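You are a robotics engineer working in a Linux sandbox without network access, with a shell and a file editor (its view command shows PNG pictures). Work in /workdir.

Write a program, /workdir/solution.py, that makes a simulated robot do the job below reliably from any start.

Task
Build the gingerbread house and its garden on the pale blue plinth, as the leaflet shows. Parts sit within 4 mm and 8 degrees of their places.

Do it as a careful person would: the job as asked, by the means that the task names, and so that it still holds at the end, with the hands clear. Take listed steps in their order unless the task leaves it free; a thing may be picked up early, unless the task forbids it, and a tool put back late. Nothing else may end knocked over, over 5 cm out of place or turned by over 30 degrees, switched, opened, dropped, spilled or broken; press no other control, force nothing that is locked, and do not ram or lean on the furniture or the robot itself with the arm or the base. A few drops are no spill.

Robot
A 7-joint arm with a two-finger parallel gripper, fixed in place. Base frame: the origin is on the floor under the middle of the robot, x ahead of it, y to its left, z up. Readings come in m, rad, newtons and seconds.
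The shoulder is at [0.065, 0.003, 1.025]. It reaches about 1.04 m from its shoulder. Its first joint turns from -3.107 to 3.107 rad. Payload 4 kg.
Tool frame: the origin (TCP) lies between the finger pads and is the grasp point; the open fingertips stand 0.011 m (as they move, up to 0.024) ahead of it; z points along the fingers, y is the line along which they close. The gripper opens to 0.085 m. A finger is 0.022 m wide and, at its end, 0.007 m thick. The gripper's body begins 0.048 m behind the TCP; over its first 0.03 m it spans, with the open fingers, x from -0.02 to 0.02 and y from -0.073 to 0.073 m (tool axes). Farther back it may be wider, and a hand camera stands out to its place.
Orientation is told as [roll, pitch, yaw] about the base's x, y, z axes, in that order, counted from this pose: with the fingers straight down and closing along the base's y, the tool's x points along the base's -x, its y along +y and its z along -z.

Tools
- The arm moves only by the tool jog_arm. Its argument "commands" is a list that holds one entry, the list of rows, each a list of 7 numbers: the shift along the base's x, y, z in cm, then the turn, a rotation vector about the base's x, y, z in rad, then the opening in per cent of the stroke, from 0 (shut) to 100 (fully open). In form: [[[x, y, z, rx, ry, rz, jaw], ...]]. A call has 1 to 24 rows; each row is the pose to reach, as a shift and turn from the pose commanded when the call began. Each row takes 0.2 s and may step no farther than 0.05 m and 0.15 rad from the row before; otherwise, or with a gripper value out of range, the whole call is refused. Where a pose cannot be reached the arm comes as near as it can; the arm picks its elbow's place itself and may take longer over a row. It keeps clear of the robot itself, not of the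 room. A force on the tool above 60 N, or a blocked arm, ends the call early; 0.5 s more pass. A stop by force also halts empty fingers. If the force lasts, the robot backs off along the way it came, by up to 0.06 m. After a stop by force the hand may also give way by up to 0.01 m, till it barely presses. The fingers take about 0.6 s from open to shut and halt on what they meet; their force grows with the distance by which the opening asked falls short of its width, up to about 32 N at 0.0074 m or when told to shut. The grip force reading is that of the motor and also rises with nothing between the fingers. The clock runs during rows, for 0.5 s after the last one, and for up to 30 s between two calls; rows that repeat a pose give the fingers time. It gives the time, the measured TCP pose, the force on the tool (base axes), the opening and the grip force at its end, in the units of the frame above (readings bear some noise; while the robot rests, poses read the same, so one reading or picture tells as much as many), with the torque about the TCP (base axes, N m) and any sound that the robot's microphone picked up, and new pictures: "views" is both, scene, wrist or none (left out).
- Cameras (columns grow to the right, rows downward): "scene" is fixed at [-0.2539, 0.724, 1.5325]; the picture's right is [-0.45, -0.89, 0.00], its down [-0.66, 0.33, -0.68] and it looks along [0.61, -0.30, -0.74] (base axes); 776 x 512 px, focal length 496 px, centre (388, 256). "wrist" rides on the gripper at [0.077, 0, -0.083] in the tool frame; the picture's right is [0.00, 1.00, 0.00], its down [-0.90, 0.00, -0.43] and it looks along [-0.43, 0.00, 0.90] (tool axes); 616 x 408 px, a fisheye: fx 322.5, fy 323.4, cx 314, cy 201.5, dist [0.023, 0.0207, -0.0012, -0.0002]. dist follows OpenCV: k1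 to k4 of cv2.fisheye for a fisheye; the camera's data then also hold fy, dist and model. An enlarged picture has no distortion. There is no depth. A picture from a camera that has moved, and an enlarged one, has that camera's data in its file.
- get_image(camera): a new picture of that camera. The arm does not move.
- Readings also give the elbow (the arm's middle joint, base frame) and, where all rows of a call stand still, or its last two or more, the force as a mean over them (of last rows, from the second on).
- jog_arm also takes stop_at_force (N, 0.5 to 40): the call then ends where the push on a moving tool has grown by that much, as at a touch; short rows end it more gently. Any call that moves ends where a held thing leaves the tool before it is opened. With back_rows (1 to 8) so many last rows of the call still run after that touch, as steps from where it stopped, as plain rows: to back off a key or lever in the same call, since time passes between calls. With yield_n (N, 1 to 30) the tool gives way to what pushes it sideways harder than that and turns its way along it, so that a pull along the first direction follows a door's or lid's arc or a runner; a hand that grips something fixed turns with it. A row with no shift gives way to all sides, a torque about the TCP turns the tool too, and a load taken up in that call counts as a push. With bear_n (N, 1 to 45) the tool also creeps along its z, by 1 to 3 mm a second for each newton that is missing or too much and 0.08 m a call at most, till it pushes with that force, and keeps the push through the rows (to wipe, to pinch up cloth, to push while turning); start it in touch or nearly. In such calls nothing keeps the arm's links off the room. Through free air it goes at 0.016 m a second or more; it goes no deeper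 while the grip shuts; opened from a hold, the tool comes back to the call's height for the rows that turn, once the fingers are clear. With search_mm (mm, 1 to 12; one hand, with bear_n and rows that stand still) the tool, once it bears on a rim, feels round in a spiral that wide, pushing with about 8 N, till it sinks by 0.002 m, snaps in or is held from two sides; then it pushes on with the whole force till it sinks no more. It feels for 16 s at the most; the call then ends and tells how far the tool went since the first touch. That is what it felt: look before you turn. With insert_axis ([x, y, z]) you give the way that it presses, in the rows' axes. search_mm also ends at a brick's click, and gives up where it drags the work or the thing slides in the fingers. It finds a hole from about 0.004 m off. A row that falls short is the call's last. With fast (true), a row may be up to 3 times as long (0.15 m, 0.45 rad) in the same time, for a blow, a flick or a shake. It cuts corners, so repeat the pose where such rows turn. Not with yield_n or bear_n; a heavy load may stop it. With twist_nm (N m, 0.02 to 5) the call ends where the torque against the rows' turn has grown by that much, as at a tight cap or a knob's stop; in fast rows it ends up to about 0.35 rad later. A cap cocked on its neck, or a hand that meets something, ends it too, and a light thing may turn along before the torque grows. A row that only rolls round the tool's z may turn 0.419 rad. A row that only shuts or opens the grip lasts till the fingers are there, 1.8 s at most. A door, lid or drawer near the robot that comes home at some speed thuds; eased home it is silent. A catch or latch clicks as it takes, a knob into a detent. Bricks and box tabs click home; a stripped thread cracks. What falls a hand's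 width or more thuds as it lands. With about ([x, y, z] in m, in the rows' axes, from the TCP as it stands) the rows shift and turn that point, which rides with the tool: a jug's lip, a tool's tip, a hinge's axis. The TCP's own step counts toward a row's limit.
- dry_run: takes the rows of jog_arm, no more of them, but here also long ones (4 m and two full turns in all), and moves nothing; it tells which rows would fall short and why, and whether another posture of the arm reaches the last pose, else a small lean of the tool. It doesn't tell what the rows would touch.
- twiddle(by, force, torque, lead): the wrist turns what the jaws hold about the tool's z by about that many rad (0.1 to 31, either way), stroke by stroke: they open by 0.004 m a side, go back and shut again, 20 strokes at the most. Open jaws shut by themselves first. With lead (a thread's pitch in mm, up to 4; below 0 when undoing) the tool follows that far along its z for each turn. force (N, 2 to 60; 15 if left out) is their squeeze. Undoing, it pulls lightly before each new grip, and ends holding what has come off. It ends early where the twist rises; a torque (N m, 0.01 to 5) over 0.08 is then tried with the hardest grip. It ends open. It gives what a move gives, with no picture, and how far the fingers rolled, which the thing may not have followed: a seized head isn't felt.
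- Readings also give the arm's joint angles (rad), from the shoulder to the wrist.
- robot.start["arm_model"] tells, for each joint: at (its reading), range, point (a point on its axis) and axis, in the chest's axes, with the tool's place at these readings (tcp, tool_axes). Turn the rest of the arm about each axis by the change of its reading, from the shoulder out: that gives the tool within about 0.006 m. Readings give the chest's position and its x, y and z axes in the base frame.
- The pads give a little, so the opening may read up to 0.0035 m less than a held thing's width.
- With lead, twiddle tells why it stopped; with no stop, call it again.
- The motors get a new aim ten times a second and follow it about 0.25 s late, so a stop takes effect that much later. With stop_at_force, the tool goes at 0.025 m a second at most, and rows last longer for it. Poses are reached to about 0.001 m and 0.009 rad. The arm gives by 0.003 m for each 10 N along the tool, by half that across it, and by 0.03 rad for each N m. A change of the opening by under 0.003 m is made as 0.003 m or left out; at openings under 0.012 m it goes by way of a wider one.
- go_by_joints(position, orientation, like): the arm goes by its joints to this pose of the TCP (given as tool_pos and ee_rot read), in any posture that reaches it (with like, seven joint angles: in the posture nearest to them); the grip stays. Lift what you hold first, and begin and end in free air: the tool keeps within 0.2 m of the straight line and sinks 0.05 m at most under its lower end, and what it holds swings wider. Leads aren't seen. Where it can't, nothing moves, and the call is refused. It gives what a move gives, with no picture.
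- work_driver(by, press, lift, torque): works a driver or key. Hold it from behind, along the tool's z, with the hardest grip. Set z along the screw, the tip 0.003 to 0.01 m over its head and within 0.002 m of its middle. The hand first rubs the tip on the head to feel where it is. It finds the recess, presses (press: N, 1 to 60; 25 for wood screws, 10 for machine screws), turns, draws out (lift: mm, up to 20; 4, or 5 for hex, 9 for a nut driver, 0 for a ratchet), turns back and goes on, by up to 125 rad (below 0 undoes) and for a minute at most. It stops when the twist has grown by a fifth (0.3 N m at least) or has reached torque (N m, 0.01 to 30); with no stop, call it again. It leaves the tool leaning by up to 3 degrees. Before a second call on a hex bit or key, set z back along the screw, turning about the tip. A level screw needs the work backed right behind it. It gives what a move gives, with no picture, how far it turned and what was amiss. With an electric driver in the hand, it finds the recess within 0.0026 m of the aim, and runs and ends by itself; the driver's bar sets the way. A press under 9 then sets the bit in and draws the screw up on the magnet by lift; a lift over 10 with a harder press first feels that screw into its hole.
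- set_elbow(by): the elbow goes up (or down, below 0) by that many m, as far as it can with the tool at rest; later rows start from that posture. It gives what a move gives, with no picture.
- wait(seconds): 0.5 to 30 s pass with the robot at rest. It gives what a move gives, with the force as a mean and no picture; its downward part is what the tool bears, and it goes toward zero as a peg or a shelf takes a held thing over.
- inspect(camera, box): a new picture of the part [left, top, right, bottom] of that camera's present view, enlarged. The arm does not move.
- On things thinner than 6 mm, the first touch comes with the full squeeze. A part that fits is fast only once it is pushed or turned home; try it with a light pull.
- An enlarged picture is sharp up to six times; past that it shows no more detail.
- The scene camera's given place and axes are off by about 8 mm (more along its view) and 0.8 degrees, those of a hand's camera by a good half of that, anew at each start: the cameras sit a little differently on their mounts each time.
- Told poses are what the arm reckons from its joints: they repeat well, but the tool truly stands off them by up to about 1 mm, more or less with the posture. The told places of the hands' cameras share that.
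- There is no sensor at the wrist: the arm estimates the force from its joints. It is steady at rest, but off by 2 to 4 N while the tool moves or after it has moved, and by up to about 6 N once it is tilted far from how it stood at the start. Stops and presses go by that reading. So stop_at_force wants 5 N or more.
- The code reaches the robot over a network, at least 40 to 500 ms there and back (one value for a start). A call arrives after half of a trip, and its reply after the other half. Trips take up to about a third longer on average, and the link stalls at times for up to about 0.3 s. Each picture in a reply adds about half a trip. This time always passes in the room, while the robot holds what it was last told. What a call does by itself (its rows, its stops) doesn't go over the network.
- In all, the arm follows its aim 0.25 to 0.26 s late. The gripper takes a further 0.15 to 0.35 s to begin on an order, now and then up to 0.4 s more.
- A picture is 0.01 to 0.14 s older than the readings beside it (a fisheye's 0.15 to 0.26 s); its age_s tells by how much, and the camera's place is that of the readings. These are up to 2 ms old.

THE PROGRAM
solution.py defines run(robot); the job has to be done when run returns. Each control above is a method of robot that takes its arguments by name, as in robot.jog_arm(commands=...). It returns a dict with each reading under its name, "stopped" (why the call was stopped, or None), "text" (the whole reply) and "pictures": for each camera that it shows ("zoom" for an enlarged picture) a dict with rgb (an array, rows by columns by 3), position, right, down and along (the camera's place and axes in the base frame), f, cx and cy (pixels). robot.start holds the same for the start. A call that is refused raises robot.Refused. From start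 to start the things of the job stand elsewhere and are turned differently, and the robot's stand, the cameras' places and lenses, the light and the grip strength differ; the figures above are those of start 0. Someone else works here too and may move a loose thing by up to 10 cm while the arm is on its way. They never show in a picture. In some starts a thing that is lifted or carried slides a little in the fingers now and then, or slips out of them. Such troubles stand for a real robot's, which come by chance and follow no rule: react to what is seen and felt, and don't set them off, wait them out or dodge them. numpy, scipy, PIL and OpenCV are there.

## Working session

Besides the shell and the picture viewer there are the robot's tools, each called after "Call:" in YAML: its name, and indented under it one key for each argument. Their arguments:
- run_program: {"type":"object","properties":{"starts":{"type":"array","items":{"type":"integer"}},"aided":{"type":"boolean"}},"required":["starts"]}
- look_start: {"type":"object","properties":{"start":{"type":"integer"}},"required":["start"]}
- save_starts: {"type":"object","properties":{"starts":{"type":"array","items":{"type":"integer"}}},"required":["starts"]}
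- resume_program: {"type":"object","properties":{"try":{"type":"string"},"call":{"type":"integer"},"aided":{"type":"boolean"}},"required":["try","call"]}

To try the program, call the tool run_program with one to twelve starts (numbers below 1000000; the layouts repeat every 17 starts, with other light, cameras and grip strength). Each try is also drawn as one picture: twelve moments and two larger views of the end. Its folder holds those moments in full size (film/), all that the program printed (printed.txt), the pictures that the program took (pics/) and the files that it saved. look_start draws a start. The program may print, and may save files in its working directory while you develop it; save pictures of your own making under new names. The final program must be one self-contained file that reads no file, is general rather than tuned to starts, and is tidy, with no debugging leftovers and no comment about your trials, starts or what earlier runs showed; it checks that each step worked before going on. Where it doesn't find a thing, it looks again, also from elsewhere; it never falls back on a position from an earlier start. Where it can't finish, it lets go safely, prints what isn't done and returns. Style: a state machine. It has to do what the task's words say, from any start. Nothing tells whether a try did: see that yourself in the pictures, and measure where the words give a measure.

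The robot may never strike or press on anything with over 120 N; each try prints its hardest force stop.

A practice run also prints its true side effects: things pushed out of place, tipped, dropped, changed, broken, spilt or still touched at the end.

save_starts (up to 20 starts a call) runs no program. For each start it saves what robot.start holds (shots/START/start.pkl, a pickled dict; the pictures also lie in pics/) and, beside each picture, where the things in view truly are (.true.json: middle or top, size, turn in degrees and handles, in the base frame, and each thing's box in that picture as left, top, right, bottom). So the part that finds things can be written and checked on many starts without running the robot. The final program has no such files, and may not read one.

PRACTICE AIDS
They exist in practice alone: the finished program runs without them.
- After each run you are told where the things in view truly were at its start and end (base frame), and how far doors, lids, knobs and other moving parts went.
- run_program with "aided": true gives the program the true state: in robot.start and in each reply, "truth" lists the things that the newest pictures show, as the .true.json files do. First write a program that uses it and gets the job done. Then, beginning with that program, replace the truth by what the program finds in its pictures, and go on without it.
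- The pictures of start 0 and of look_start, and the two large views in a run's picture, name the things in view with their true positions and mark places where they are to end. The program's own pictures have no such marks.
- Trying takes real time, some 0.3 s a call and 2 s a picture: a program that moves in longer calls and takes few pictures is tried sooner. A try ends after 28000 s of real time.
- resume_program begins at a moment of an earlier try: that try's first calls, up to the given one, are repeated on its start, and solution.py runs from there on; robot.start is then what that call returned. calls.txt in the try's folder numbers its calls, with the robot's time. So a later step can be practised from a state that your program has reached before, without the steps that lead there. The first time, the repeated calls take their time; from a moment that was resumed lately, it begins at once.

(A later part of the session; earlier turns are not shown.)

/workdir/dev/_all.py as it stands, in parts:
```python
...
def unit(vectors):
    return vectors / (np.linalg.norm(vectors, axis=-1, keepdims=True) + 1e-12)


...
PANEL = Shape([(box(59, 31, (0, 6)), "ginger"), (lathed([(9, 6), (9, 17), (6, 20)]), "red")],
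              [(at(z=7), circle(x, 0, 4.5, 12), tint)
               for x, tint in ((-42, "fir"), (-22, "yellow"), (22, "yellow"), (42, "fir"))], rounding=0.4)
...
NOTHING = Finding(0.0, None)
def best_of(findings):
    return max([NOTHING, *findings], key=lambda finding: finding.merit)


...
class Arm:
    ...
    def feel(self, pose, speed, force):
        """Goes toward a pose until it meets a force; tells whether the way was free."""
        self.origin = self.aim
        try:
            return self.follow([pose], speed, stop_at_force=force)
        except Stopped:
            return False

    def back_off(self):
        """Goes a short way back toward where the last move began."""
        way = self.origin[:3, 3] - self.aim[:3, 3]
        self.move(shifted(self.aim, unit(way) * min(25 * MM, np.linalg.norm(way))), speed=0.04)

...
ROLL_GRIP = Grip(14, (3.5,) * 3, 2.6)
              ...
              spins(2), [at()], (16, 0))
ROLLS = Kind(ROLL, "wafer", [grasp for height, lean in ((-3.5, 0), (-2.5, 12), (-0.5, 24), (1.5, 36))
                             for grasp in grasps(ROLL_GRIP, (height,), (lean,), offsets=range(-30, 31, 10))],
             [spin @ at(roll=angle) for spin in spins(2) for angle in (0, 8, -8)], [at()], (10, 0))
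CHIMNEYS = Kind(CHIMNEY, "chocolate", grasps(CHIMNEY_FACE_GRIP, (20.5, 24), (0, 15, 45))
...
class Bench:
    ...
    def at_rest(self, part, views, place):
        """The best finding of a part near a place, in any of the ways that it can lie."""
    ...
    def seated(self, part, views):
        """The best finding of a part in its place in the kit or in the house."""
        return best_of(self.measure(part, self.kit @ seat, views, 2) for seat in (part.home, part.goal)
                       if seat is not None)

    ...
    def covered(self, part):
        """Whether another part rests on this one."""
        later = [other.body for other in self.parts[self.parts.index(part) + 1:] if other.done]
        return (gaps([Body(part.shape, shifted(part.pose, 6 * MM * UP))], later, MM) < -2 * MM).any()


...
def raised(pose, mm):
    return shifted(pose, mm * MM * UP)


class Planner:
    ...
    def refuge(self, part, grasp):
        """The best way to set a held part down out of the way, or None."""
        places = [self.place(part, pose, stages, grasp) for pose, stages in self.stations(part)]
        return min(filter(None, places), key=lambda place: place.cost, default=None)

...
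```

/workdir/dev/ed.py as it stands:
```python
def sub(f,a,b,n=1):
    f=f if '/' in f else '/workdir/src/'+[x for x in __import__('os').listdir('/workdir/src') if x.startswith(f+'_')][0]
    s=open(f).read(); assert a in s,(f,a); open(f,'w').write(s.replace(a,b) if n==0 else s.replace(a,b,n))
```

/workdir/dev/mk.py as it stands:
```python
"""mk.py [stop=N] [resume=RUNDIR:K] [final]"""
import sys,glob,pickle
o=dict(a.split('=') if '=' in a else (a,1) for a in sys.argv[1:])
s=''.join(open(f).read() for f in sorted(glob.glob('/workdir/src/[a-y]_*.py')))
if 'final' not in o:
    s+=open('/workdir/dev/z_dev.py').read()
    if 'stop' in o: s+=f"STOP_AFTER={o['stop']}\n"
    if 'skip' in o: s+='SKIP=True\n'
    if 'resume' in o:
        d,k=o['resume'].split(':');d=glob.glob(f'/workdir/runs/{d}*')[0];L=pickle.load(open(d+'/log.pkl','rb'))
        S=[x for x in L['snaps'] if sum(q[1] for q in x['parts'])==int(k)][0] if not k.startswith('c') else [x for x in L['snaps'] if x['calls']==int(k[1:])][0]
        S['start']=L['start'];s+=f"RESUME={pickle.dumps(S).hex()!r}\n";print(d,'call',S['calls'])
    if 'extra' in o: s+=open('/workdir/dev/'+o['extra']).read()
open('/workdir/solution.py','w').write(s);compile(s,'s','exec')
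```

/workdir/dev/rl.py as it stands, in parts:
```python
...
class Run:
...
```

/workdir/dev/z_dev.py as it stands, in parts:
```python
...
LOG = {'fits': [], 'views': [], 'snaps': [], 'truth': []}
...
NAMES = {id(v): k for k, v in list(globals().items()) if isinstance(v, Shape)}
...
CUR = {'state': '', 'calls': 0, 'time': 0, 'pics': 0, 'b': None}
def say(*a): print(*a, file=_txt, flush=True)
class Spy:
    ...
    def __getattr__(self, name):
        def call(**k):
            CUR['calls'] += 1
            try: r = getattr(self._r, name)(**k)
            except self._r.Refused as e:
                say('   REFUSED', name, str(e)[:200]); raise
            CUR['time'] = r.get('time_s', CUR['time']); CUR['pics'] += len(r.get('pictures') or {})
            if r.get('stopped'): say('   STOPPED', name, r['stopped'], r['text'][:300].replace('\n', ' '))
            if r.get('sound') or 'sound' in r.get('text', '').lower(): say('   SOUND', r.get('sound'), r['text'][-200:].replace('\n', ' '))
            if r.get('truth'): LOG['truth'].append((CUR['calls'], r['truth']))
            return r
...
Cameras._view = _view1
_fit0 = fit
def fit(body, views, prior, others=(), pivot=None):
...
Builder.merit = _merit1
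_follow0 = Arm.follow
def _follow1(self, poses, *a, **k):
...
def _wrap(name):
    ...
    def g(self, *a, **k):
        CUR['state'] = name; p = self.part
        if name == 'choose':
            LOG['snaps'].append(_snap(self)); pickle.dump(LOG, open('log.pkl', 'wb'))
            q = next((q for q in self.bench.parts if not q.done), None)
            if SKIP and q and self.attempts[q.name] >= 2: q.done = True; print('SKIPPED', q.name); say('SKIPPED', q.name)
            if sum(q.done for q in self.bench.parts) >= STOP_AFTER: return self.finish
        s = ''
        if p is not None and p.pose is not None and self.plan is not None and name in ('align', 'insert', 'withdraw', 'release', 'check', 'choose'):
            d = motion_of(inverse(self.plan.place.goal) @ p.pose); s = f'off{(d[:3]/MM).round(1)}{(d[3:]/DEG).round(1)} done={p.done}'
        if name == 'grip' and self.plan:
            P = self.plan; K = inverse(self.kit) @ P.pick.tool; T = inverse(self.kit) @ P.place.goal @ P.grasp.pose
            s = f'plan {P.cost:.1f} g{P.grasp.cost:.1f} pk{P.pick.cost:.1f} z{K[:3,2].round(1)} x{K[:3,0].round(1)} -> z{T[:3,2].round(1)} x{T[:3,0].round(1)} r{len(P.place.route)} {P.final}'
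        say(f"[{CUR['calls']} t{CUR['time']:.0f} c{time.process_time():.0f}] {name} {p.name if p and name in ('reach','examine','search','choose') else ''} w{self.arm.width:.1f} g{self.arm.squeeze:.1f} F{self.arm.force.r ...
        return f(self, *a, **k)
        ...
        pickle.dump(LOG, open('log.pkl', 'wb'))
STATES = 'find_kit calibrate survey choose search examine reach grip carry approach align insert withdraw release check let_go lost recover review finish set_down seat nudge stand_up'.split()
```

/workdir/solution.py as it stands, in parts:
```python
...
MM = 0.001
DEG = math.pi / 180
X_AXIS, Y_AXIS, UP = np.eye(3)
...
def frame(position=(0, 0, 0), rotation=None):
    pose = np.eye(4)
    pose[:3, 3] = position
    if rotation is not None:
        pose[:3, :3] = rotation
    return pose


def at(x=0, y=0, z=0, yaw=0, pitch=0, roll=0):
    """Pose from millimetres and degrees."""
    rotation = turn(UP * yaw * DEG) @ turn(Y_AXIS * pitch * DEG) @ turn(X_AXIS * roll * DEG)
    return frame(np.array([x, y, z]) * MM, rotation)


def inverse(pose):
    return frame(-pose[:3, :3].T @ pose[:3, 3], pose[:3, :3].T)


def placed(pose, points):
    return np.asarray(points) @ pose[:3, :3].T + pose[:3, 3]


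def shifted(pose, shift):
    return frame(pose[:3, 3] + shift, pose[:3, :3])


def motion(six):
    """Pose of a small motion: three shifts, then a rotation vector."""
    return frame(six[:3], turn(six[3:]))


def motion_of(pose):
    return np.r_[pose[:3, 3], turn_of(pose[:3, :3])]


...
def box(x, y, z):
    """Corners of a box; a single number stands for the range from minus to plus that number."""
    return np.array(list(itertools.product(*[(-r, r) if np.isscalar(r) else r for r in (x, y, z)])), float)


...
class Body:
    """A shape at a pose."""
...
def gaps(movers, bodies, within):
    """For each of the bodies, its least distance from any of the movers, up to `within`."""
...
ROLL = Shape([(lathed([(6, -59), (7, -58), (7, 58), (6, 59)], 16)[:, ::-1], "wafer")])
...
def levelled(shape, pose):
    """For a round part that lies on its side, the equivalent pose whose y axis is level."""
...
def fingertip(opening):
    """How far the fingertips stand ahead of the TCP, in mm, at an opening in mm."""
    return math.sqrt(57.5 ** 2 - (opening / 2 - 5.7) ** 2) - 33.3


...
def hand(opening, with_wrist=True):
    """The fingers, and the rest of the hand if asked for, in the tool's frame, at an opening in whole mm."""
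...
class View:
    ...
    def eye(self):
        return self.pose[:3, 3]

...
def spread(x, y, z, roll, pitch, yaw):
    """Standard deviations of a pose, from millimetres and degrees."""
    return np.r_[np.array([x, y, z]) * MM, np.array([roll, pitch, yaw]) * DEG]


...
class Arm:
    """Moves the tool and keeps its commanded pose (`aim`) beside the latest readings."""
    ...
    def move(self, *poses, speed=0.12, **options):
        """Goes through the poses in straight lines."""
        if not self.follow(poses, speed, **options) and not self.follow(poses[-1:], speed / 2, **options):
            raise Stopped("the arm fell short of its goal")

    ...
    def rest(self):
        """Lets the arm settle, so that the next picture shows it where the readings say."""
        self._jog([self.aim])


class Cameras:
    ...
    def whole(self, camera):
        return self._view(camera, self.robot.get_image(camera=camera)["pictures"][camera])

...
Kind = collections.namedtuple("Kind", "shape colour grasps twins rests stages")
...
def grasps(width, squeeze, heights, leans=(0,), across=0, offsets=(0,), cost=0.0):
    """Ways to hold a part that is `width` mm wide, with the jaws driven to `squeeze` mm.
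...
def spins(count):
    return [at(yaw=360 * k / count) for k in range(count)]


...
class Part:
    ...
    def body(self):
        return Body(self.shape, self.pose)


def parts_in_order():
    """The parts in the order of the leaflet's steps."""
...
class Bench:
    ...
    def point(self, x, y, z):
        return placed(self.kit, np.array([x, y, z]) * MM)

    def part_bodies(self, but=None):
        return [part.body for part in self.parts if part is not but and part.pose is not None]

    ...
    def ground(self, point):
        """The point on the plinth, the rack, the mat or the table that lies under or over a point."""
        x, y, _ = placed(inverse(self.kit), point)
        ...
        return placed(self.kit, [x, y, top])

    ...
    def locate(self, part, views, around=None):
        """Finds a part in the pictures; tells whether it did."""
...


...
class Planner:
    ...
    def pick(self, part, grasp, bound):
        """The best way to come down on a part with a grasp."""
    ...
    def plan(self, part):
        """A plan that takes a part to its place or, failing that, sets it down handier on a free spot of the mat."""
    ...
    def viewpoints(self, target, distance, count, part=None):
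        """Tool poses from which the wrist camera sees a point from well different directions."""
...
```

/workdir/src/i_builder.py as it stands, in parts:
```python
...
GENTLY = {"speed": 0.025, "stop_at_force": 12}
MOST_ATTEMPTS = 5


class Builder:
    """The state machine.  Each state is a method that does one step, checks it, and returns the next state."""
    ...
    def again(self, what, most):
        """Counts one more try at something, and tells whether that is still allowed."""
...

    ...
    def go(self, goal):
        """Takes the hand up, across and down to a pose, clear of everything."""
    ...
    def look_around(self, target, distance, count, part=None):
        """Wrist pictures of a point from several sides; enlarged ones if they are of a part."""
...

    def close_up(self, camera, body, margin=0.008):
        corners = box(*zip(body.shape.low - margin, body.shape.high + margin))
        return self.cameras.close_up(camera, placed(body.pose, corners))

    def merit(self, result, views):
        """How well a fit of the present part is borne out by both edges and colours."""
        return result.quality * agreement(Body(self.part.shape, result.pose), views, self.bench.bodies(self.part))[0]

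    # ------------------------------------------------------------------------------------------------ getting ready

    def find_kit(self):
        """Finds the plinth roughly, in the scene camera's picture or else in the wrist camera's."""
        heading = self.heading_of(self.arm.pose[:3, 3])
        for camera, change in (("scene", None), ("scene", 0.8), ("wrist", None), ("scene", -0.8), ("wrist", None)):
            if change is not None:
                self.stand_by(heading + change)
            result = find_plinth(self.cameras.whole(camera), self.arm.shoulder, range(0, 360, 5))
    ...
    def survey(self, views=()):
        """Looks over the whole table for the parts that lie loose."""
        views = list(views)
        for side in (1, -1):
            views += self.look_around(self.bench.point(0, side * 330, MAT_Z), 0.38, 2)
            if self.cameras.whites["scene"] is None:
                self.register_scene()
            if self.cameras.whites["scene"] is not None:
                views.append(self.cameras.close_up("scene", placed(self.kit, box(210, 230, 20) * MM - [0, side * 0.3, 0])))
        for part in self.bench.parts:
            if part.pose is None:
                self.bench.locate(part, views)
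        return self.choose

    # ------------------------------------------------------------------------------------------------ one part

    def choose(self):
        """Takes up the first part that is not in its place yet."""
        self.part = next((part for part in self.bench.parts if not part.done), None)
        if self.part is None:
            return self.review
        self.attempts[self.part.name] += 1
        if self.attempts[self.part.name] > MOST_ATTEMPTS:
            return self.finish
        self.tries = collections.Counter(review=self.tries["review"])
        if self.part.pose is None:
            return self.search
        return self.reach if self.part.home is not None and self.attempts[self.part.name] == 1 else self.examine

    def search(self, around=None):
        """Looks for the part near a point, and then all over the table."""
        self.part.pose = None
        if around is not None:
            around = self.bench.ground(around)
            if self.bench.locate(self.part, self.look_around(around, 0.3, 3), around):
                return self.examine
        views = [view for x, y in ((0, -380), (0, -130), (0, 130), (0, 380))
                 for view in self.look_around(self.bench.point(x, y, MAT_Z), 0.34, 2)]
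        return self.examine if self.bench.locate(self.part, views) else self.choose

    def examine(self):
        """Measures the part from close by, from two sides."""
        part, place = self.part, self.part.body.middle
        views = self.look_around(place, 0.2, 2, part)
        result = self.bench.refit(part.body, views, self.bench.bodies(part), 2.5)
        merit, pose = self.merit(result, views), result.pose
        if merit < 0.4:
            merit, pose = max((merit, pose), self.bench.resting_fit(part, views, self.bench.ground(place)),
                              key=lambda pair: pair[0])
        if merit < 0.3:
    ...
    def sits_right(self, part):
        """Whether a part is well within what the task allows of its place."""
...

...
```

```bash
cd /workdir/dev && python - <<'EOF'
from ed import sub
sub('f','''ROLLS = Kind(ROLL, "wafer", [grasp for height, lean in ((-3.5, 0), (-2.5, 12), (-0.5, 24), (1.5, 36))
                             for grasp in grasps(ROLL_GRIP, (height,), (lean,), offsets=range(-30, 31, 10))],
             [spin @ at(roll=angle) for spin in spins(2) for angle in (0, 8, -8)], [at()], (10, 0))''',
'''ROLLS = Kind(ROLL, "wafer", [grasp for heights, lean in (((-3.5, -2), 0), ((-2.5, -1), 12), ((-0.5,), 24), ((1.5,), 36))
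                             for grasp in grasps(ROLL_GRIP, heights, (lean,), offsets=(0, 14, -14, 28, -28))],
             [spin @ at(roll=angle) for spin in spins(2) for angle in (0, 11, -11)], [at()], (10, 0))''')
s=open('/workdir/src/i_builder.py').read()
a=s.index('    def close_up(self, camera, body'); b=s.index('    # ------------------------------------------------------------------------------------------------ getting ready')
s=s[:a]+'''    def close_up(self, camera, body, margin=0.012):
        """An enlarged picture of a body, which may lie in the hand's shadow."""
        corners = box(*zip(body.shape.low - margin, body.shape.high + margin))
        view = self.cameras.close_up(camera, placed(body.pose, corners))
        view.shade = 1.0
        return view

    def close_ups(self, body):
        return [self.close_up(camera, body) for camera in ("wrist", "scene") if self.cameras.whites[camera] is not None]

    def track(self, part, views, pivot, usual, possible):
        return track(part.body, views, self.bench.bodies(part), pivot, spread(*usual), spread(*possible))

'''+s[b:]
a=s.index('        for part in self.bench.parts:\n            if part.pose is None:')
s=s[:a]+'''        for part in self.bench.parts:
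            if part.pose is None:
                merit, pose = self.bench.locate(part, views)
                part.pose = pose if merit > FOUND else None
        return self.choose

    # ------------------------------------------------------------------------------------------------ one part

    def choose(self):
        """Takes up the first part that is not in its place yet."""
        self.part = next((part for part in self.bench.parts if not part.done), None)
        if self.part is None:
            return self.review
        self.tries.clear()
        self.attempts[self.part.name] += 1
        if self.attempts[self.part.name] > MOST_ATTEMPTS:
            return self.finish
        if self.part.pose is None:
            return self.search
        return self.reach if self.part.home is not None and self.attempts[self.part.name] == 1 else self.examine

    def search(self, around=None):
        """Looks for the part near a point, and then all over the table."""
        part, bench, finding = self.part, self.bench, NOTHING
        part.pose = None
        if around is not None:
            around = bench.ground(around)
            views = self.look_around(around, 0.3, 3)
            finding = best_of([bench.locate(part, views, around), bench.seated(part, views)])
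        if finding.merit < FOUND:
            distance = 0.3 + 0.03 * (self.attempts[part.name] % 3)
            views = [view for y in (-430, -220, 0, 220, 430) for view in self.look_around(bench.point(0, y, 0), distance, 2)]
            finding = best_of([finding, bench.locate(part, views), bench.seated(part, views)])
        if finding.merit < SEEN:
            return self.choose
        part.pose = finding.pose
        return self.examine

    def examine(self):
        """Measures the part from close by, from two sides."""
        part, bench, place = self.part, self.bench, self.part.body.middle
        views = self.look_around(place, 0.2, 2, part)
        finding = self.track(part, views, frame(place), (2, 2, 2, 3.5, 3.5, 4), (4, 4, 2, 4, 4, 8))
        if finding.merit < 0.6:
            finding = best_of([finding, bench.at_rest(part, views, bench.ground(place)), bench.seated(part, views)])
        if finding.merit < SEEN:
            return functools.partial(self.search, place) if self.again("search", 3) else self.choose
        part.pose = levelled(part.shape, finding.pose)
        if np.linalg.norm(part.body.middle - place) > 15 * MM and self.again("examine", 3):
            return self.examine
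        part.done = bench.sits_right(part)
        return self.choose if part.done else self.reach

    def sight_part(self):
        """Measures the part under the hand again, and tells the finding."""
        self.arm.rest()
        views, pivot = [self.close_up("wrist", self.part.body)], frame(self.part.body.middle)
        return self.track(self.part, views, pivot, (1.2, 1.2, 0.4, 1, 1, 2), (4, 4, 0.4, 1, 1, 5))

    def reach(self):
        """Plans the part's move, and brings the open fingers down on both sides of it."""
        part = self.part
        self.plan = None if self.bench.covered(part) else self.planner.plan(part)
        if self.plan is None:
            return self.choose
        part.pose, self.arm.opening = self.plan.pick.pose, self.plan.pick.opening
        self.go(raised(part.pose @ self.plan.grasp.pose, 45))
        merit, pose = self.sight_part()
        moved = np.linalg.norm(placed(pose, part.shape.corners) - placed(part.pose, part.shape.corners), axis=1).max()
        if merit > SEEN:
            part.pose = pose
        if merit < SEEN or moved > 6 * MM:
            return self.examine if self.again("reach", 3) else self.choose
        tool = part.pose @ self.plan.grasp.pose
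        self.arm.move(raised(tool, 32), tool, **GENTLY)
        return self.grip

    def grip(self):
        """Closes the fingers on the part, no harder than it needs."""
        part, arm, grip = self.part, self.arm, self.plan.grasp.grip
        merit, pose = self.sight_part()
        if merit > SEEN:
            if np.linalg.norm(pose[:3, 3] - part.pose[:3, 3]) > 5 * MM:
                return self.let_go
            part.pose = pose
        for count, shortfall in enumerate(grip.shortfalls):
            if count:
                arm.grip(grip.width + 6)
            arm.grip(grip.width - shortfall)
            if arm.squeeze > grip.firm * (1 - 0.12 * count) and -1.3 < arm.width - grip.width < 2.5:
                part.held, self.holding = inverse(arm.pose) @ part.pose, True
                if part.home is not None and self.attempts[part.name] == 1 and not self.tries:
                    part.home[:2, 3] = (inverse(self.kit) @ part.pose)[:2, 3]
                return self.lift
        return self.let_go

    def lift(self):
        """Lifts the part out of its slot or off the table."""
        start = self.arm.aim
        if self.arm.feel(raised(start, 32), GENTLY["speed"], GENTLY["stop_at_force"]):
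            return self.carry
        if not self.still_holding():
            return self.lost
        self.arm.feel(start, 0.02, 6)
        return self.let_go

    def carry(self):
        """Carries the part to where its way into its place begins."""
        self.go(self.plan.place.route[0] @ inverse(self.part.held))
        return self.approach

    def still_holding(self):
        """Whether the fingers still bear on the part."""
        return self.arm.squeeze > 0.5 and self.arm.width > self.plan.grasp.grip.width - 1.6

    def sight_held(self):
        """Measures the part in the hand, and the hand over the plinth; tells whether the part is still held."""
        part, arm = self.part, self.arm
        arm.rest()
        if not self.still_holding():
            return False
        part.pose, self.drift = arm.pose @ part.held, np.eye(4)
        if self.plan.final:
            result = fit(self.bench.plinth, [self.cameras.whole("wrist")], spread(0.7, 0.7, 0.7, 0.1, 0.1, 0.2),
                         self.bench.part_bodies())
            self.drift = self.kit @ inverse(result.pose) if result.quality > 0.4 else self.drift
        tool = self.drift @ arm.pose
        part.pose = tool @ part.held
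        views = self.close_ups(part.body)
        views[0].pose = self.drift @ views[0].pose
        for view in views:
            view.blockers[0].pose = tool
        pads = tool @ at(z=fingertip(self.plan.grasp.grip.width) - 8)
        merit, pose = self.track(part, views, pads, (1.5, 0.4, 1.5, 0.7, 2.5, 1.2), (4, 0.4, 4, 0.7, 6, 1.5))
        if merit < 0.8 * SEEN:
            return arm.squeeze > 0.8
        change = motion_of(inverse(part.pose) @ pose)
        trust = 1.0 if np.linalg.norm(change[:3]) > 2.5 * MM or np.linalg.norm(change[3:]) > 3 * DEG else 0.7
        part.held, part.pose = part.held @ motion(trust * change), pose
        return True

    def tool_at(self, pose):
        """The pose to tell the arm for the held part to be at a pose."""
        return inverse(self.drift) @ pose @ inverse(self.part.held)

    def approach(self):
        """Brings the part right over its place."""
        if not self.sight_held():
            return self.lost
        for pose in self.plan.place.route:
            self.arm.move(self.tool_at(pose), speed=0.06, stop_at_force=12)
        return self.align

    def align(self):
        """Measures the part over its place until it stands true."""
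        if not self.sight_held():
            return self.lost
        entry = self.tool_at(self.plan.place.route[-1])
        miss = motion_of(inverse(entry @ self.part.held) @ self.arm.pose @ self.part.held)
        if (np.linalg.norm(miss[:2]) > 1.2 * MM or np.linalg.norm(miss[3:]) > 2 * DEG) and self.again("align", 8):
            self.arm.move(entry, **GENTLY)
            return self.align
        return self.insert

    def headroom(self, pose):
        """How many mm short of a pose the held part must stay for the fingers to keep off everything."""
        fingers, bodies = hand(round(self.arm.width), False), self.bench.bodies(self.part)
        return next((rise for rise in range(6) if gaps([Body(fingers, raised(pose, rise) @ inverse(self.part.held))],
                                                       bodies, MM).min() > 0), 6)

    def insert(self):
        """Lets the part down by stages, checking at each that it has gone in and not stayed on a rim."""
        place, (x, y) = self.plan.place, NUDGES[self.tries["insert"]]
        goal = place.goal @ at(x, y)
        self.arm.move(self.tool_at(raised(goal, place.stages[0] - 1.5)), **GENTLY)
        for height in place.stages[1:]:
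            target = raised(goal, height + self.headroom(raised(goal, height)))
            self.arm.feel(self.tool_at(target), 0.012, 8)
            if not self.sight_held():
                return self.lost
            if (inverse(target) @ self.part.pose)[2, 3] > 3 * MM:
                return self.withdraw
            goal = place.goal
        return self.release

    def withdraw(self):
        """Lifts a part that did not go in, for another try."""
        retry = self.again("insert", len(NUDGES) - 1)
        if not retry and not self.plan.final:
            return self.release
        rise = self.plan.place.route[-1][2, 3] - (self.drift @ self.arm.pose @ self.part.held)[2, 3]
        self.arm.move(shifted(self.arm.aim, max(0.0, rise + 1 * MM) * UP), speed=0.03)
        return self.align if retry else self.set_aside

    def release(self):
        """Opens the fingers and draws them off the part."""
        place = self.plan.place
        self.part.pose, self.holding = place.goal, False
        self.arm.grip(place.opening)
        self.arm.move(shifted(self.arm.aim, place.retreat), speed=0.05, stop_at_force=12)
        return self.check if self.plan.final else self.choose

    def confirm(self, part, views):
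        """Measures a part that should be in its place, and notes whether it is."""
        merit, pose = self.track(part, views, part.pose, (1.2, 1.2, 1.2, 2, 2, 2), (3, 3, 3, 3, 3, 3))
        part.pose = pose if merit > SEEN else part.pose
        part.done = merit > SEEN and self.bench.sits_right(part)

    def check(self):
        """Looks whether the part has stayed in its place."""
        self.arm.rest()
        self.confirm(self.part, self.close_ups(self.part.body))
        return self.choose

    # ------------------------------------------------------------------------------------------------ trouble

    def let_go(self):
        """Opens the fingers where they are, lifts them clear, and bears in mind that this grasp did not work."""
        self.holding = False
        self.part.mishaps.append(self.plan.pick.pose @ self.plan.grasp.pose)
        self.arm.grip(self.plan.pick.opening)
        self.arm.move(raised(self.arm.aim, 50), speed=0.05)
        return self.choose

    def lost(self):
        """The part has left the fingers."""
        print(f"the {self.part.name} has left the fingers")
        self.holding, self.part.pose, place = False, None, self.arm.pose[:3, 3]
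        self.arm.grip(self.plan.place.opening)
        self.arm.move(raised(self.arm.aim, 45), speed=0.05, stop_at_force=12)
        return functools.partial(self.search, place)

    def set_aside(self):
        """Takes a part that will not go into its place to the rack or to a free spot, for a new grasp."""
        self.part.mishaps.append(self.plan.pick.pose @ self.plan.grasp.pose)
        place = self.planner.refuge(self.part, self.plan.grasp)
        if place is None:
            return self.finish
        if np.linalg.norm((self.arm.pose @ self.part.held - self.plan.place.route[-1])[:3, 3]) < 10 * MM:
            self.arm.move(*map(self.tool_at, self.plan.place.route[::-1]), **GENTLY)
        self.plan = self.plan._replace(place=place, final=False)
        self.tries.clear()
        return self.carry

    def recover(self, trouble):
        """After a move that ended early: backs off, and goes on from what the hand then holds."""
        print(f"stopped: {trouble}")
        if not self.again("recovery", 6):
            return self.finish
        if self.holding and not self.still_holding():
            return self.lost
        if not self.holding and self.plan is not None:
            self.arm.opening = max(self.arm.opening, self.plan.place.opening)
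        self.arm.back_off()
        if self.bench is None:
            return self.find_kit
        if self.part is None and not any(part.done for part in self.bench.parts):
            return self.survey
        if self.holding:
            return self.set_aside if self.tries["recovery"] > 2 and self.plan.final else self.carry
        if self.plan is not None and self.part is not None:
            self.part.mishaps.append(self.plan.pick.pose @ self.plan.grasp.pose)
        return self.choose

    # ------------------------------------------------------------------------------------------------ the end

    def review(self):
        """Looks over the house from several sides, and takes up again whatever is no longer in its place."""
        self.attempts["review"] += 1
        if self.attempts["review"] > 2:
            return self.finish
        views = [view for y in (-60, 60) for view in self.look_around(self.bench.point(0, y, 25), 0.26, 3)]
        for part in self.bench.parts:
            if not self.bench.covered(part) or part.home is None:
                self.confirm(part, views)
        return self.finish if all(part.done for part in self.bench.parts) else self.choose

    def finish(self):
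        """Leaves the hand empty and clear of the house, and tells what is not done."""
        with contextlib.suppress(Stopped, self.robot.Refused):
            if self.holding:
                bottom = placed(self.arm.pose @ self.part.held, self.part.shape.corners)[:, 2].min()
                self.arm.feel(shifted(self.arm.aim, (self.bench.ground(self.arm.pose[:3, 3])[2] - bottom) * UP), 0.02, 5)
                self.holding = False
                self.arm.grip(self.plan.place.opening)
                self.arm.move(raised(self.arm.aim, 50), speed=0.05)
        with contextlib.suppress(Stopped, self.robot.Refused):
            for tool in self.planner.viewpoints(self.bench.point(-60, -250, 0), 0.36, 1) if self.planner else ():
                self.go(tool)
        missing = [part.name for part in (self.bench.parts if self.bench else parts_in_order()) if not part.done]
        print(f"not done: {', '.join(missing)}" if missing else "the house and its garden are built")


def run(robot):
    Builder(robot).run()
'''
s=s.replace('''MOST_ATTEMPTS = 5
''','''NUDGES = [(0, 0), (0, 0), (1.4, 0), (-1.4, 0), (0, 1), (0, -1)]
SEEN, FOUND = 0.15, 0.3
MOST_ATTEMPTS = 8
''')
open('/workdir/src/i_builder.py','w').write(s)

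z=open('/workdir/dev/z_dev.py').read()
a=z.index('_fit0 = fit'); b=z.index('_follow0 = Arm.follow')
z=z[:a]+'''def _note(who, body, views, others, pivot, prior, pose, text, **more):
    b = CUR['b']; d = motion_of(inverse(body.pose) @ pose)
    LOG['fits'].append(dict(who=who, state=CUR['state'], part=b.part and b.part.name, shape=NAMES[id(body.shape)], pose=body.pose, prior=prior, pivot=pivot,
        views=[(v.index, v.pose, v.white, v.blockers[0].pose) for v in views], others=[(NAMES[id(o.shape)], o.pose) for o in others], **more))
    say(f"   fit{len(LOG['fits'])-1} {who} {NAMES[id(body.shape)]} {text} d{(d[:3]/MM).round(1)}{(d[3:]/DEG).round(1)}")
_fit0 = fit
def fit(body, views, prior, others=(), pivot=None):
    r = _fit0(body, views, prior, others, pivot)
    who = sys._getframe(1).f_code.co_name
    if who in ('calibrate', 'register_scene', 'sight_held'): _note(who, body, views, others, pivot, prior, r.pose, f'q{r.quality:.2f}', result=tuple(r))
    return r
_track0 = track
def track(body, views, others, pivot, usual, possible):
    r = _track0(body, views, others, pivot, usual, possible)
    _note(sys._getframe(2).f_code.co_name, body, views, others, pivot, usual, r.pose, f'm{r.merit:.2f}', result=(r.pose, r.merit, 0, usual), possible=possible, shade=views[0].shade if views else 0)
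    return r
def _tell(name):
    f = getattr(Bench, name)
    def g(self, part, *a, **k):
        r = f(self, part, *a, **k)
        if sys._getframe(1).f_code.co_name != '<genexpr>':
            K = None if r.pose is None else inverse(self.kit) @ r.pose
            say(f'   {name} {part.name} m{r.merit:.2f}', '' if K is None else f'{(placed(K, part.shape.middle)/MM).round()} up{K[2,:3].round(1)} x{K[:3,0].round(1)}')
        return r
    setattr(Bench, name, g)
for _n in ('locate', 'seated', 'at_rest'): _tell(_n)
'''+z[b:]
z=z.replace("K = inverse(self.kit) @ P.pick.tool;","K = inverse(self.kit) @ P.pick.pose @ P.grasp.pose;")
z=z.replace("grip carry","grip lift carry").replace("set_down seat nudge stand_up","set_aside")
z=z.replace("if r.get('stopped'): say('   STOPPED', name, r['stopped'], r['text'][:300].replace('\\n', ' '))","if r.get('stopped'): say('   STOPPED', name, r['stopped'][:70], r.get('tool_pos'), r.get('contact_force'), r.get('gripper_width'), r.get('grip_force'))")
open('/workdir/dev/z_dev.py','w').write(z)
EOF
grep -n "STOPPED" z_dev.py | cut -c1-120; python mk.py && python -m pyflakes ../solution.py 2>/dev/null | head; cat rl.py t22.py | head -70
```

```text
21:            if r.get('stopped'): say('   STOPPED', name, r['stopped'][:70], r.get('tool_pos'), r.get('contact_force')
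from ld import *
import _all
class Run:
    def __init__(s,name):
        s.dir=glob.glob(f'/workdir/runs/{name}*')[0];s.L=pickle.load(open(s.dir+'/log.pkl','rb'))
        s.files=[f for f in sorted(glob.glob(s.dir+'/pics/*.png'),key=lambda f:int(os.path.basename(f).split('_')[0])) if not os.path.basename(f).startswith('000_')]
        s.kit=s.L['snaps'][-1]['kit'] if s.L['snaps'] else None;s.fits=s.L['fits']
    def rgb(s,i):
        d=s.L['views'][i]
        for k in sorted(range(len(s.files)),key=lambda k:abs(k-(d['n']-1)))[:6]:
            im=cv2.imread(s.files[k])[:,:,::-1].copy()
            if int(im.sum())==d['sum']: return im
        raise KeyError(i)
    def view(s,i,pose=None,white=None,tool=None):
        d=s.L['views'][i];v=View.__new__(View);v.rgb=s.rgb(i);v.pose=d['pose'] if pose is None else pose
        v.focal,v.centre,v.fisheye=d['focal'],d['centre'],d['fisheye'];v.size=np.array(v.rgb.shape[1::-1]);v.white=d['white'] if white is None else white
        v.shade=d.get("shade",0);v.camera=d['camera'];v.blockers=[Body(hand(round(d['width']),v.camera=='scene'),d['tool'] if tool is None else tool)]
        if v.camera=='scene':
            a=Arm.__new__(Arm);a.shoulder=d['shoulder'];a.elbow=d['elbow'];a.pose=d['tool'];v.blockers+=a.links()
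        return v
    def fit(s,k):
        f=s.fits[k];sh=lambda n:eval(n,vars(_all))
        return Body(sh(f['shape']),f['pose']),[s.view(*v) for v in f['views']],f['prior'],[Body(sh(n),p) for n,p in f['others']],f['pivot'],Fit(*f['result'])
def show(d): return f"{(d[:3]/MM).round(1)}{(d[3:]/DEG).round(1)}"
def label(im,t): cv2.putText(im,t,(4,16),0,.5,(0,0,0),3);cv2.putText(im,t,(4,16),0,.5,(255,255,255),1);return im
def rect(v,plane,x0,x1,y0,y1,s=6,grid=10,outl=()):
    xs=np.arange(x0*s,x1*s)/s*MM;ys=np.arange(y1*s,y0*s,-1)/s*MM
    im=v.flattened(v.rgb,plane,xs,ys)[0].copy()
    for x in range(-200,200,grid):
        for y in range(-200,200,grid): cv2.drawMarker(im,(int((x-x0)*s),int((y1-y)*s)),(255,255,255) if x and y else (0,255,255),cv2.MARKER_CROSS,5)
    for o in outl: cv2.polylines(im,[((np.array(o)-[x0,y1])*[s,-s]*16).astype(np.int32)],True,(0,255,255),1,cv2.LINE_AA,4)
    return im
if __name__=='__main__':
    R=Run(sys.argv[1]);ims=[];o=dict(a.split('=') for a in sys.argv[2:] if '=' in a)
    for k in [int(a) for a in sys.argv[2:] if '=' not in a]:
        b,V,prior,O,pv,r=R.fit(k)
        for v in V:
            im=v.rgb.copy()
            if o.get('p'): im=draw(v,[b],im,(255,0,255),O)
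            if not o.get('raw'): im=draw(v,[Body(b.shape,r.pose)],im,(0,255,255),O)
            if o.get('h'): im=draw(v,v.blockers[:1],im,(255,255,0)) 
            sc=int(o.get('s',440))/max(im.shape[:2]);ims.append(label(cv2.resize(im,None,fx=sc,fy=sc,interpolation=cv2.INTER_AREA),f'{k} {R.fits[k]["who"]} q{r.quality:.2f}'))
    save('m.png',ims,int(o.get('c',4 if len(ims)>6 else 3 if len(ims)!=4 else 2)))
from rl import *
import re
import time
sh=float(sys.argv[1]);rng=np.random.default_rng(1)
D=collections.defaultdict(list)
for name in sys.argv[3:]:
    R=Run(name);last=None
    for k,f in enumerate(R.fits):
        if f['shape']=='PLINTH' or f['who']!='sight_held' or f['prior'][0]>2*MM or not re.search(sys.argv[2],f['shape']): continue
        if f['state'] not in ('approach','align'): continue
        b,V,prior,O,pv,r=R.fit(k)
        for v in V: v.shade=sh
        r0=fit_held(b,V,O,pv);m=merit(b.shape,r0,V,O)
        def err(a,c):
            tip=np.array([0,0,b.shape.low[2]]);d=placed(a,tip)-placed(c,tip);return np.linalg.norm(d[:2])/MM,abs(d[2])/MM
        e=[]
        for j in range(2):
            s=pv@at(x=rng.normal()*3,z=rng.normal()*4,pitch=rng.normal()*6)@inverse(pv)@r0.pose
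            e.append(err(fit_held(Body(b.shape,s),V,O,pv).pose,r0.pose))
        D[f['shape']].append((m,r0.quality,*err(r0.pose,b.pose),*np.ravel(e),k))
for s,v in D.items():
    v=np.array(v);e=np.r_[v[:,4],v[:,6]];z=np.r_[v[:,5],v[:,7]]
    print(f'{s[:9]:9} n{len(v)} merit{np.percentile(v[:,0],[0,50]).round(2)} q{np.percentile(v[:,1],[0,50]).round(2)} moved xy{np.percentile(v[:,2],[50,90,100]).round(1)} z{np.percentile(v[:,3],[50,100]).round(1)} | slid: xy{np.percentile(e,[50,75,90,100]).round(1)} z{np.percentile(z,[50,90]).round(1)}')
```

```bash
cd /workdir/dev && python - <<'EOF'
from ed import sub
sub('i','''            self.arm.feel(self.tool_at(target), 0.012, 8)
''','''            self.arm.feel(shifted(self.arm.aim, (self.tool_at(target) - self.arm.aim)[2, 3] * UP), 0.012, 8)
''')
sub('i','''            goal = place.goal
        return self.release''','''        return self.release''')
EOF
cat > t25.py <<'EOF'
from rl import *
import time
rng=np.random.default_rng(1);who=sys.argv[1]
P={'sight_part':((1.2,1.2,.4,1,1,2),(4,4,.4,1,1,5)),'check':((1.2,1.2,1.2,2,2,2),(3,3,3,3,3,3)),'examine':((2,2,2,3.5,3.5,4),(4,4,2,4,4,8))}[who]
D=collections.defaultdict(list)
for name in sys.argv[2:]:
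    R=Run(name);seen=set()
    for k,f in enumerate(R.fits):
        if f['who']!=who or f['part'] in seen or f['result'][1]<.25: continue
        seen.add(f['part'])
        b,V,prior,O,pv,r=R.fit(k)
        for v in V: v.shade=1.0
        def T(p): return track(Body(b.shape,p),V,O,frame(placed(p,b.shape.middle)) if who!='check' else p,spread(*P[0]),spread(*P[1]))
        err=lambda a,c: np.linalg.norm(placed(a,b.shape.middle)-placed(c,b.shape.middle))/MM
        t=time.time();r0=T(r.pose);t=time.time()-t;row=[r0.merit,err(r0.pose,r.pose),t]
        ax=unit(r.pose[:3,0]*[1,1,0]) if abs(r.pose[2,0])<.7 else r.pose[:3,1]
        for d in ((ax*7,ax*-14,ax*25) if who!='check' else (UP*-6,UP*-12,ax*8)):
            q=T(shifted(r.pose,d*MM));row+=[err(q.pose,r0.pose),q.merit]
        if who!='check':
            q=T(shifted(r.pose,np.cross(ax,UP)*(-0.03 if b.shape is not PANEL else .08)));row+=[err(q.pose,r0.pose),q.merit]
        D[f['shape']].append(row)
for s,v in D.items():
    for r in v: print(f'{s[:8]:8} m{r[0]:.2f} e{r[1]:.1f} t{r[2]:.1f} |',' '.join(f'{r[i]:4.1f}/{r[i+1]:.2f}' for i in range(3,len(r),2)))
EOF
(python t25.py sight_part 017_start21 > /tmp/a.txt 2>&1 &); python t25.py check 017_start21 > /tmp/b.txt 2>&1; sleep 15; paste /tmp/a.txt /tmp/b.txt
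```

```text
DOOR_GAB m0.91 e0.0 t0.1 |  0.1/0.91 13.2/0.82  0.2/0.91 45.1/0.90	DOOR_GAB m0.76 e0.3 t0.3 |  0.2/0.77  0.4/0.76  0.2/0.75
WINDOW_G m0.94 e0.2 t0.1 |  0.1/0.94 13.2/0.78  0.4/0.93  0.3/0.94	WINDOW_G m0.80 e0.2 t0.4 |  0.2/0.81  0.0/0.80  0.1/0.80
WALL     m0.93 e0.1 t0.1 |  6.9/0.77 14.1/0.72 12.3/0.77 45.1/0.96	WALL     m0.66 e0.1 t0.4 |  8.1/0.56  8.5/0.57  6.8/0.65
WALL     m0.92 e0.1 t0.2 |  6.8/0.78 14.0/0.72 12.3/0.76  0.1/0.89	WALL     m0.72 e0.1 t0.4 |  0.3/0.74  0.3/0.74  5.3/0.68
PANEL    m0.63 e0.0 t0.4 |  0.0/0.64  0.0/0.64  0.0/0.64 80.1/0.00	PANEL    m0.51 e0.0 t1.1 |  0.1/0.50  6.5/0.37  0.0/0.50
PANEL    m0.66 e0.0 t0.1 |  0.0/0.67  0.0/0.67  0.0/0.67 80.0/0.00	PANEL    m0.59 e0.0 t1.2 |  0.0/0.60  0.0/0.61  0.0/0.60
ROLL     m0.51 e0.1 t0.3 |  0.1/0.51  4.9/0.48  0.2/0.51  0.2/0.51	ROLL     m0.66 e0.1 t0.6 |  0.1/0.69  0.0/0.67  6.5/0.57
CHIMNEY  m0.83 e0.2 t0.1 |  0.1/0.84  0.1/0.84  0.2/0.84  0.1/0.84	CHIMNEY  m0.69 e0.0 t0.3 |  0.2/0.68  0.0/0.69  0.0/0.69
DARK_TRE m0.75 e0.1 t0.1 |  0.2/0.76  0.1/0.75  0.2/0.76  0.0/0.75	DARK_TRE m0.68 e0.0 t0.2 |  1.7/0.62  0.1/0.67  1.6/0.57
DARK_TRE m0.77 e0.1 t0.1 |  0.2/0.77  0.2/0.77  0.5/0.77  0.2/0.77	DARK_TRE m0.72 e0.0 t0.1 |  0.3/0.71  0.1/0.73  0.1/0.73
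LIGHT_TR m0.81 e0.1 t0.1 |  0.1/0.81  0.0/0.81  0.4/0.78  0.2/0.80	LIGHT_TR m0.74 e0.1 t0.2 |  0.5/0.78 10.0/0.51  0.5/0.76
LIGHT_TR m0.81 e0.1 t0.1 |  0.1/0.80  0.0/0.80  0.4/0.79  0.1/0.81	LIGHT_TR m0.73 e0.0 t0.2 |  0.2/0.71  0.0/0.72  0.0/0.74
DOOR     m0.64 e0.1 t0.1 |  0.4/0.63  1.0/0.66  1.9/0.67  0.1/0.64	FIGURE   m0.67 e0.0 t0.4 |  0.4/0.68  9.9/0.48  0.0/0.67
FIGURE   m0.83 e0.3 t0.1 |  0.4/0.84  0.1/0.84  0.7/0.85  0.4/0.82	ORANGE_G m0.63 e0.4 t0.2 |  0.6/0.64  0.2/0.65  0.1/0.62
ORANGE_G m0.69 e0.0 t0.1 |  0.7/0.68  0.1/0.68  0.3/0.69  0.0/0.69	PURPLE_G m0.58 e0.9 t0.2 |  2.9/0.65  2.0/0.64  1.8/0.65
PURPLE_G m0.67 e0.0 t0.1 |  0.0/0.69  0.0/0.69  0.0/0.68  0.1/0.68	CANDY    m0.41 e0.2 t0.2 |  5.9/0.35 11.8/0.32  0.6/0.38
CANDY    m0.62 e0.1 t0.3 |  0.1/0.61 20.0/0.26 31.3/0.15 29.3/0.04	CANDY    m0.42 e0.4 t0.2 |  6.3/0.39  1.0/0.43  0.8/0.39
CANDY    m0.53 e0.1 t0.3 |  0.1/0.53  0.2/0.55 25.1/0.01 33.2/0.12	FENCE    m0.43 e1.1 t0.3 |  0.7/0.49 13.7/0.36  9.4/0.30
FENCE    m0.63 e0.1 t0.2 |  1.3/0.64  1.1/0.64  9.0/0.46  1.2/0.62	FENCE    m0.48 e0.8 t0.2 |  1.4/0.45 12.9/0.30  0.3/0.45
FENCE    m0.61 e0.0 t0.3 |  1.4/0.60  0.2/0.61  9.0/0.47  1.2/0.62	
```

```bash
cd /workdir/dev && python mk.py
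```

```text
(no output)
```

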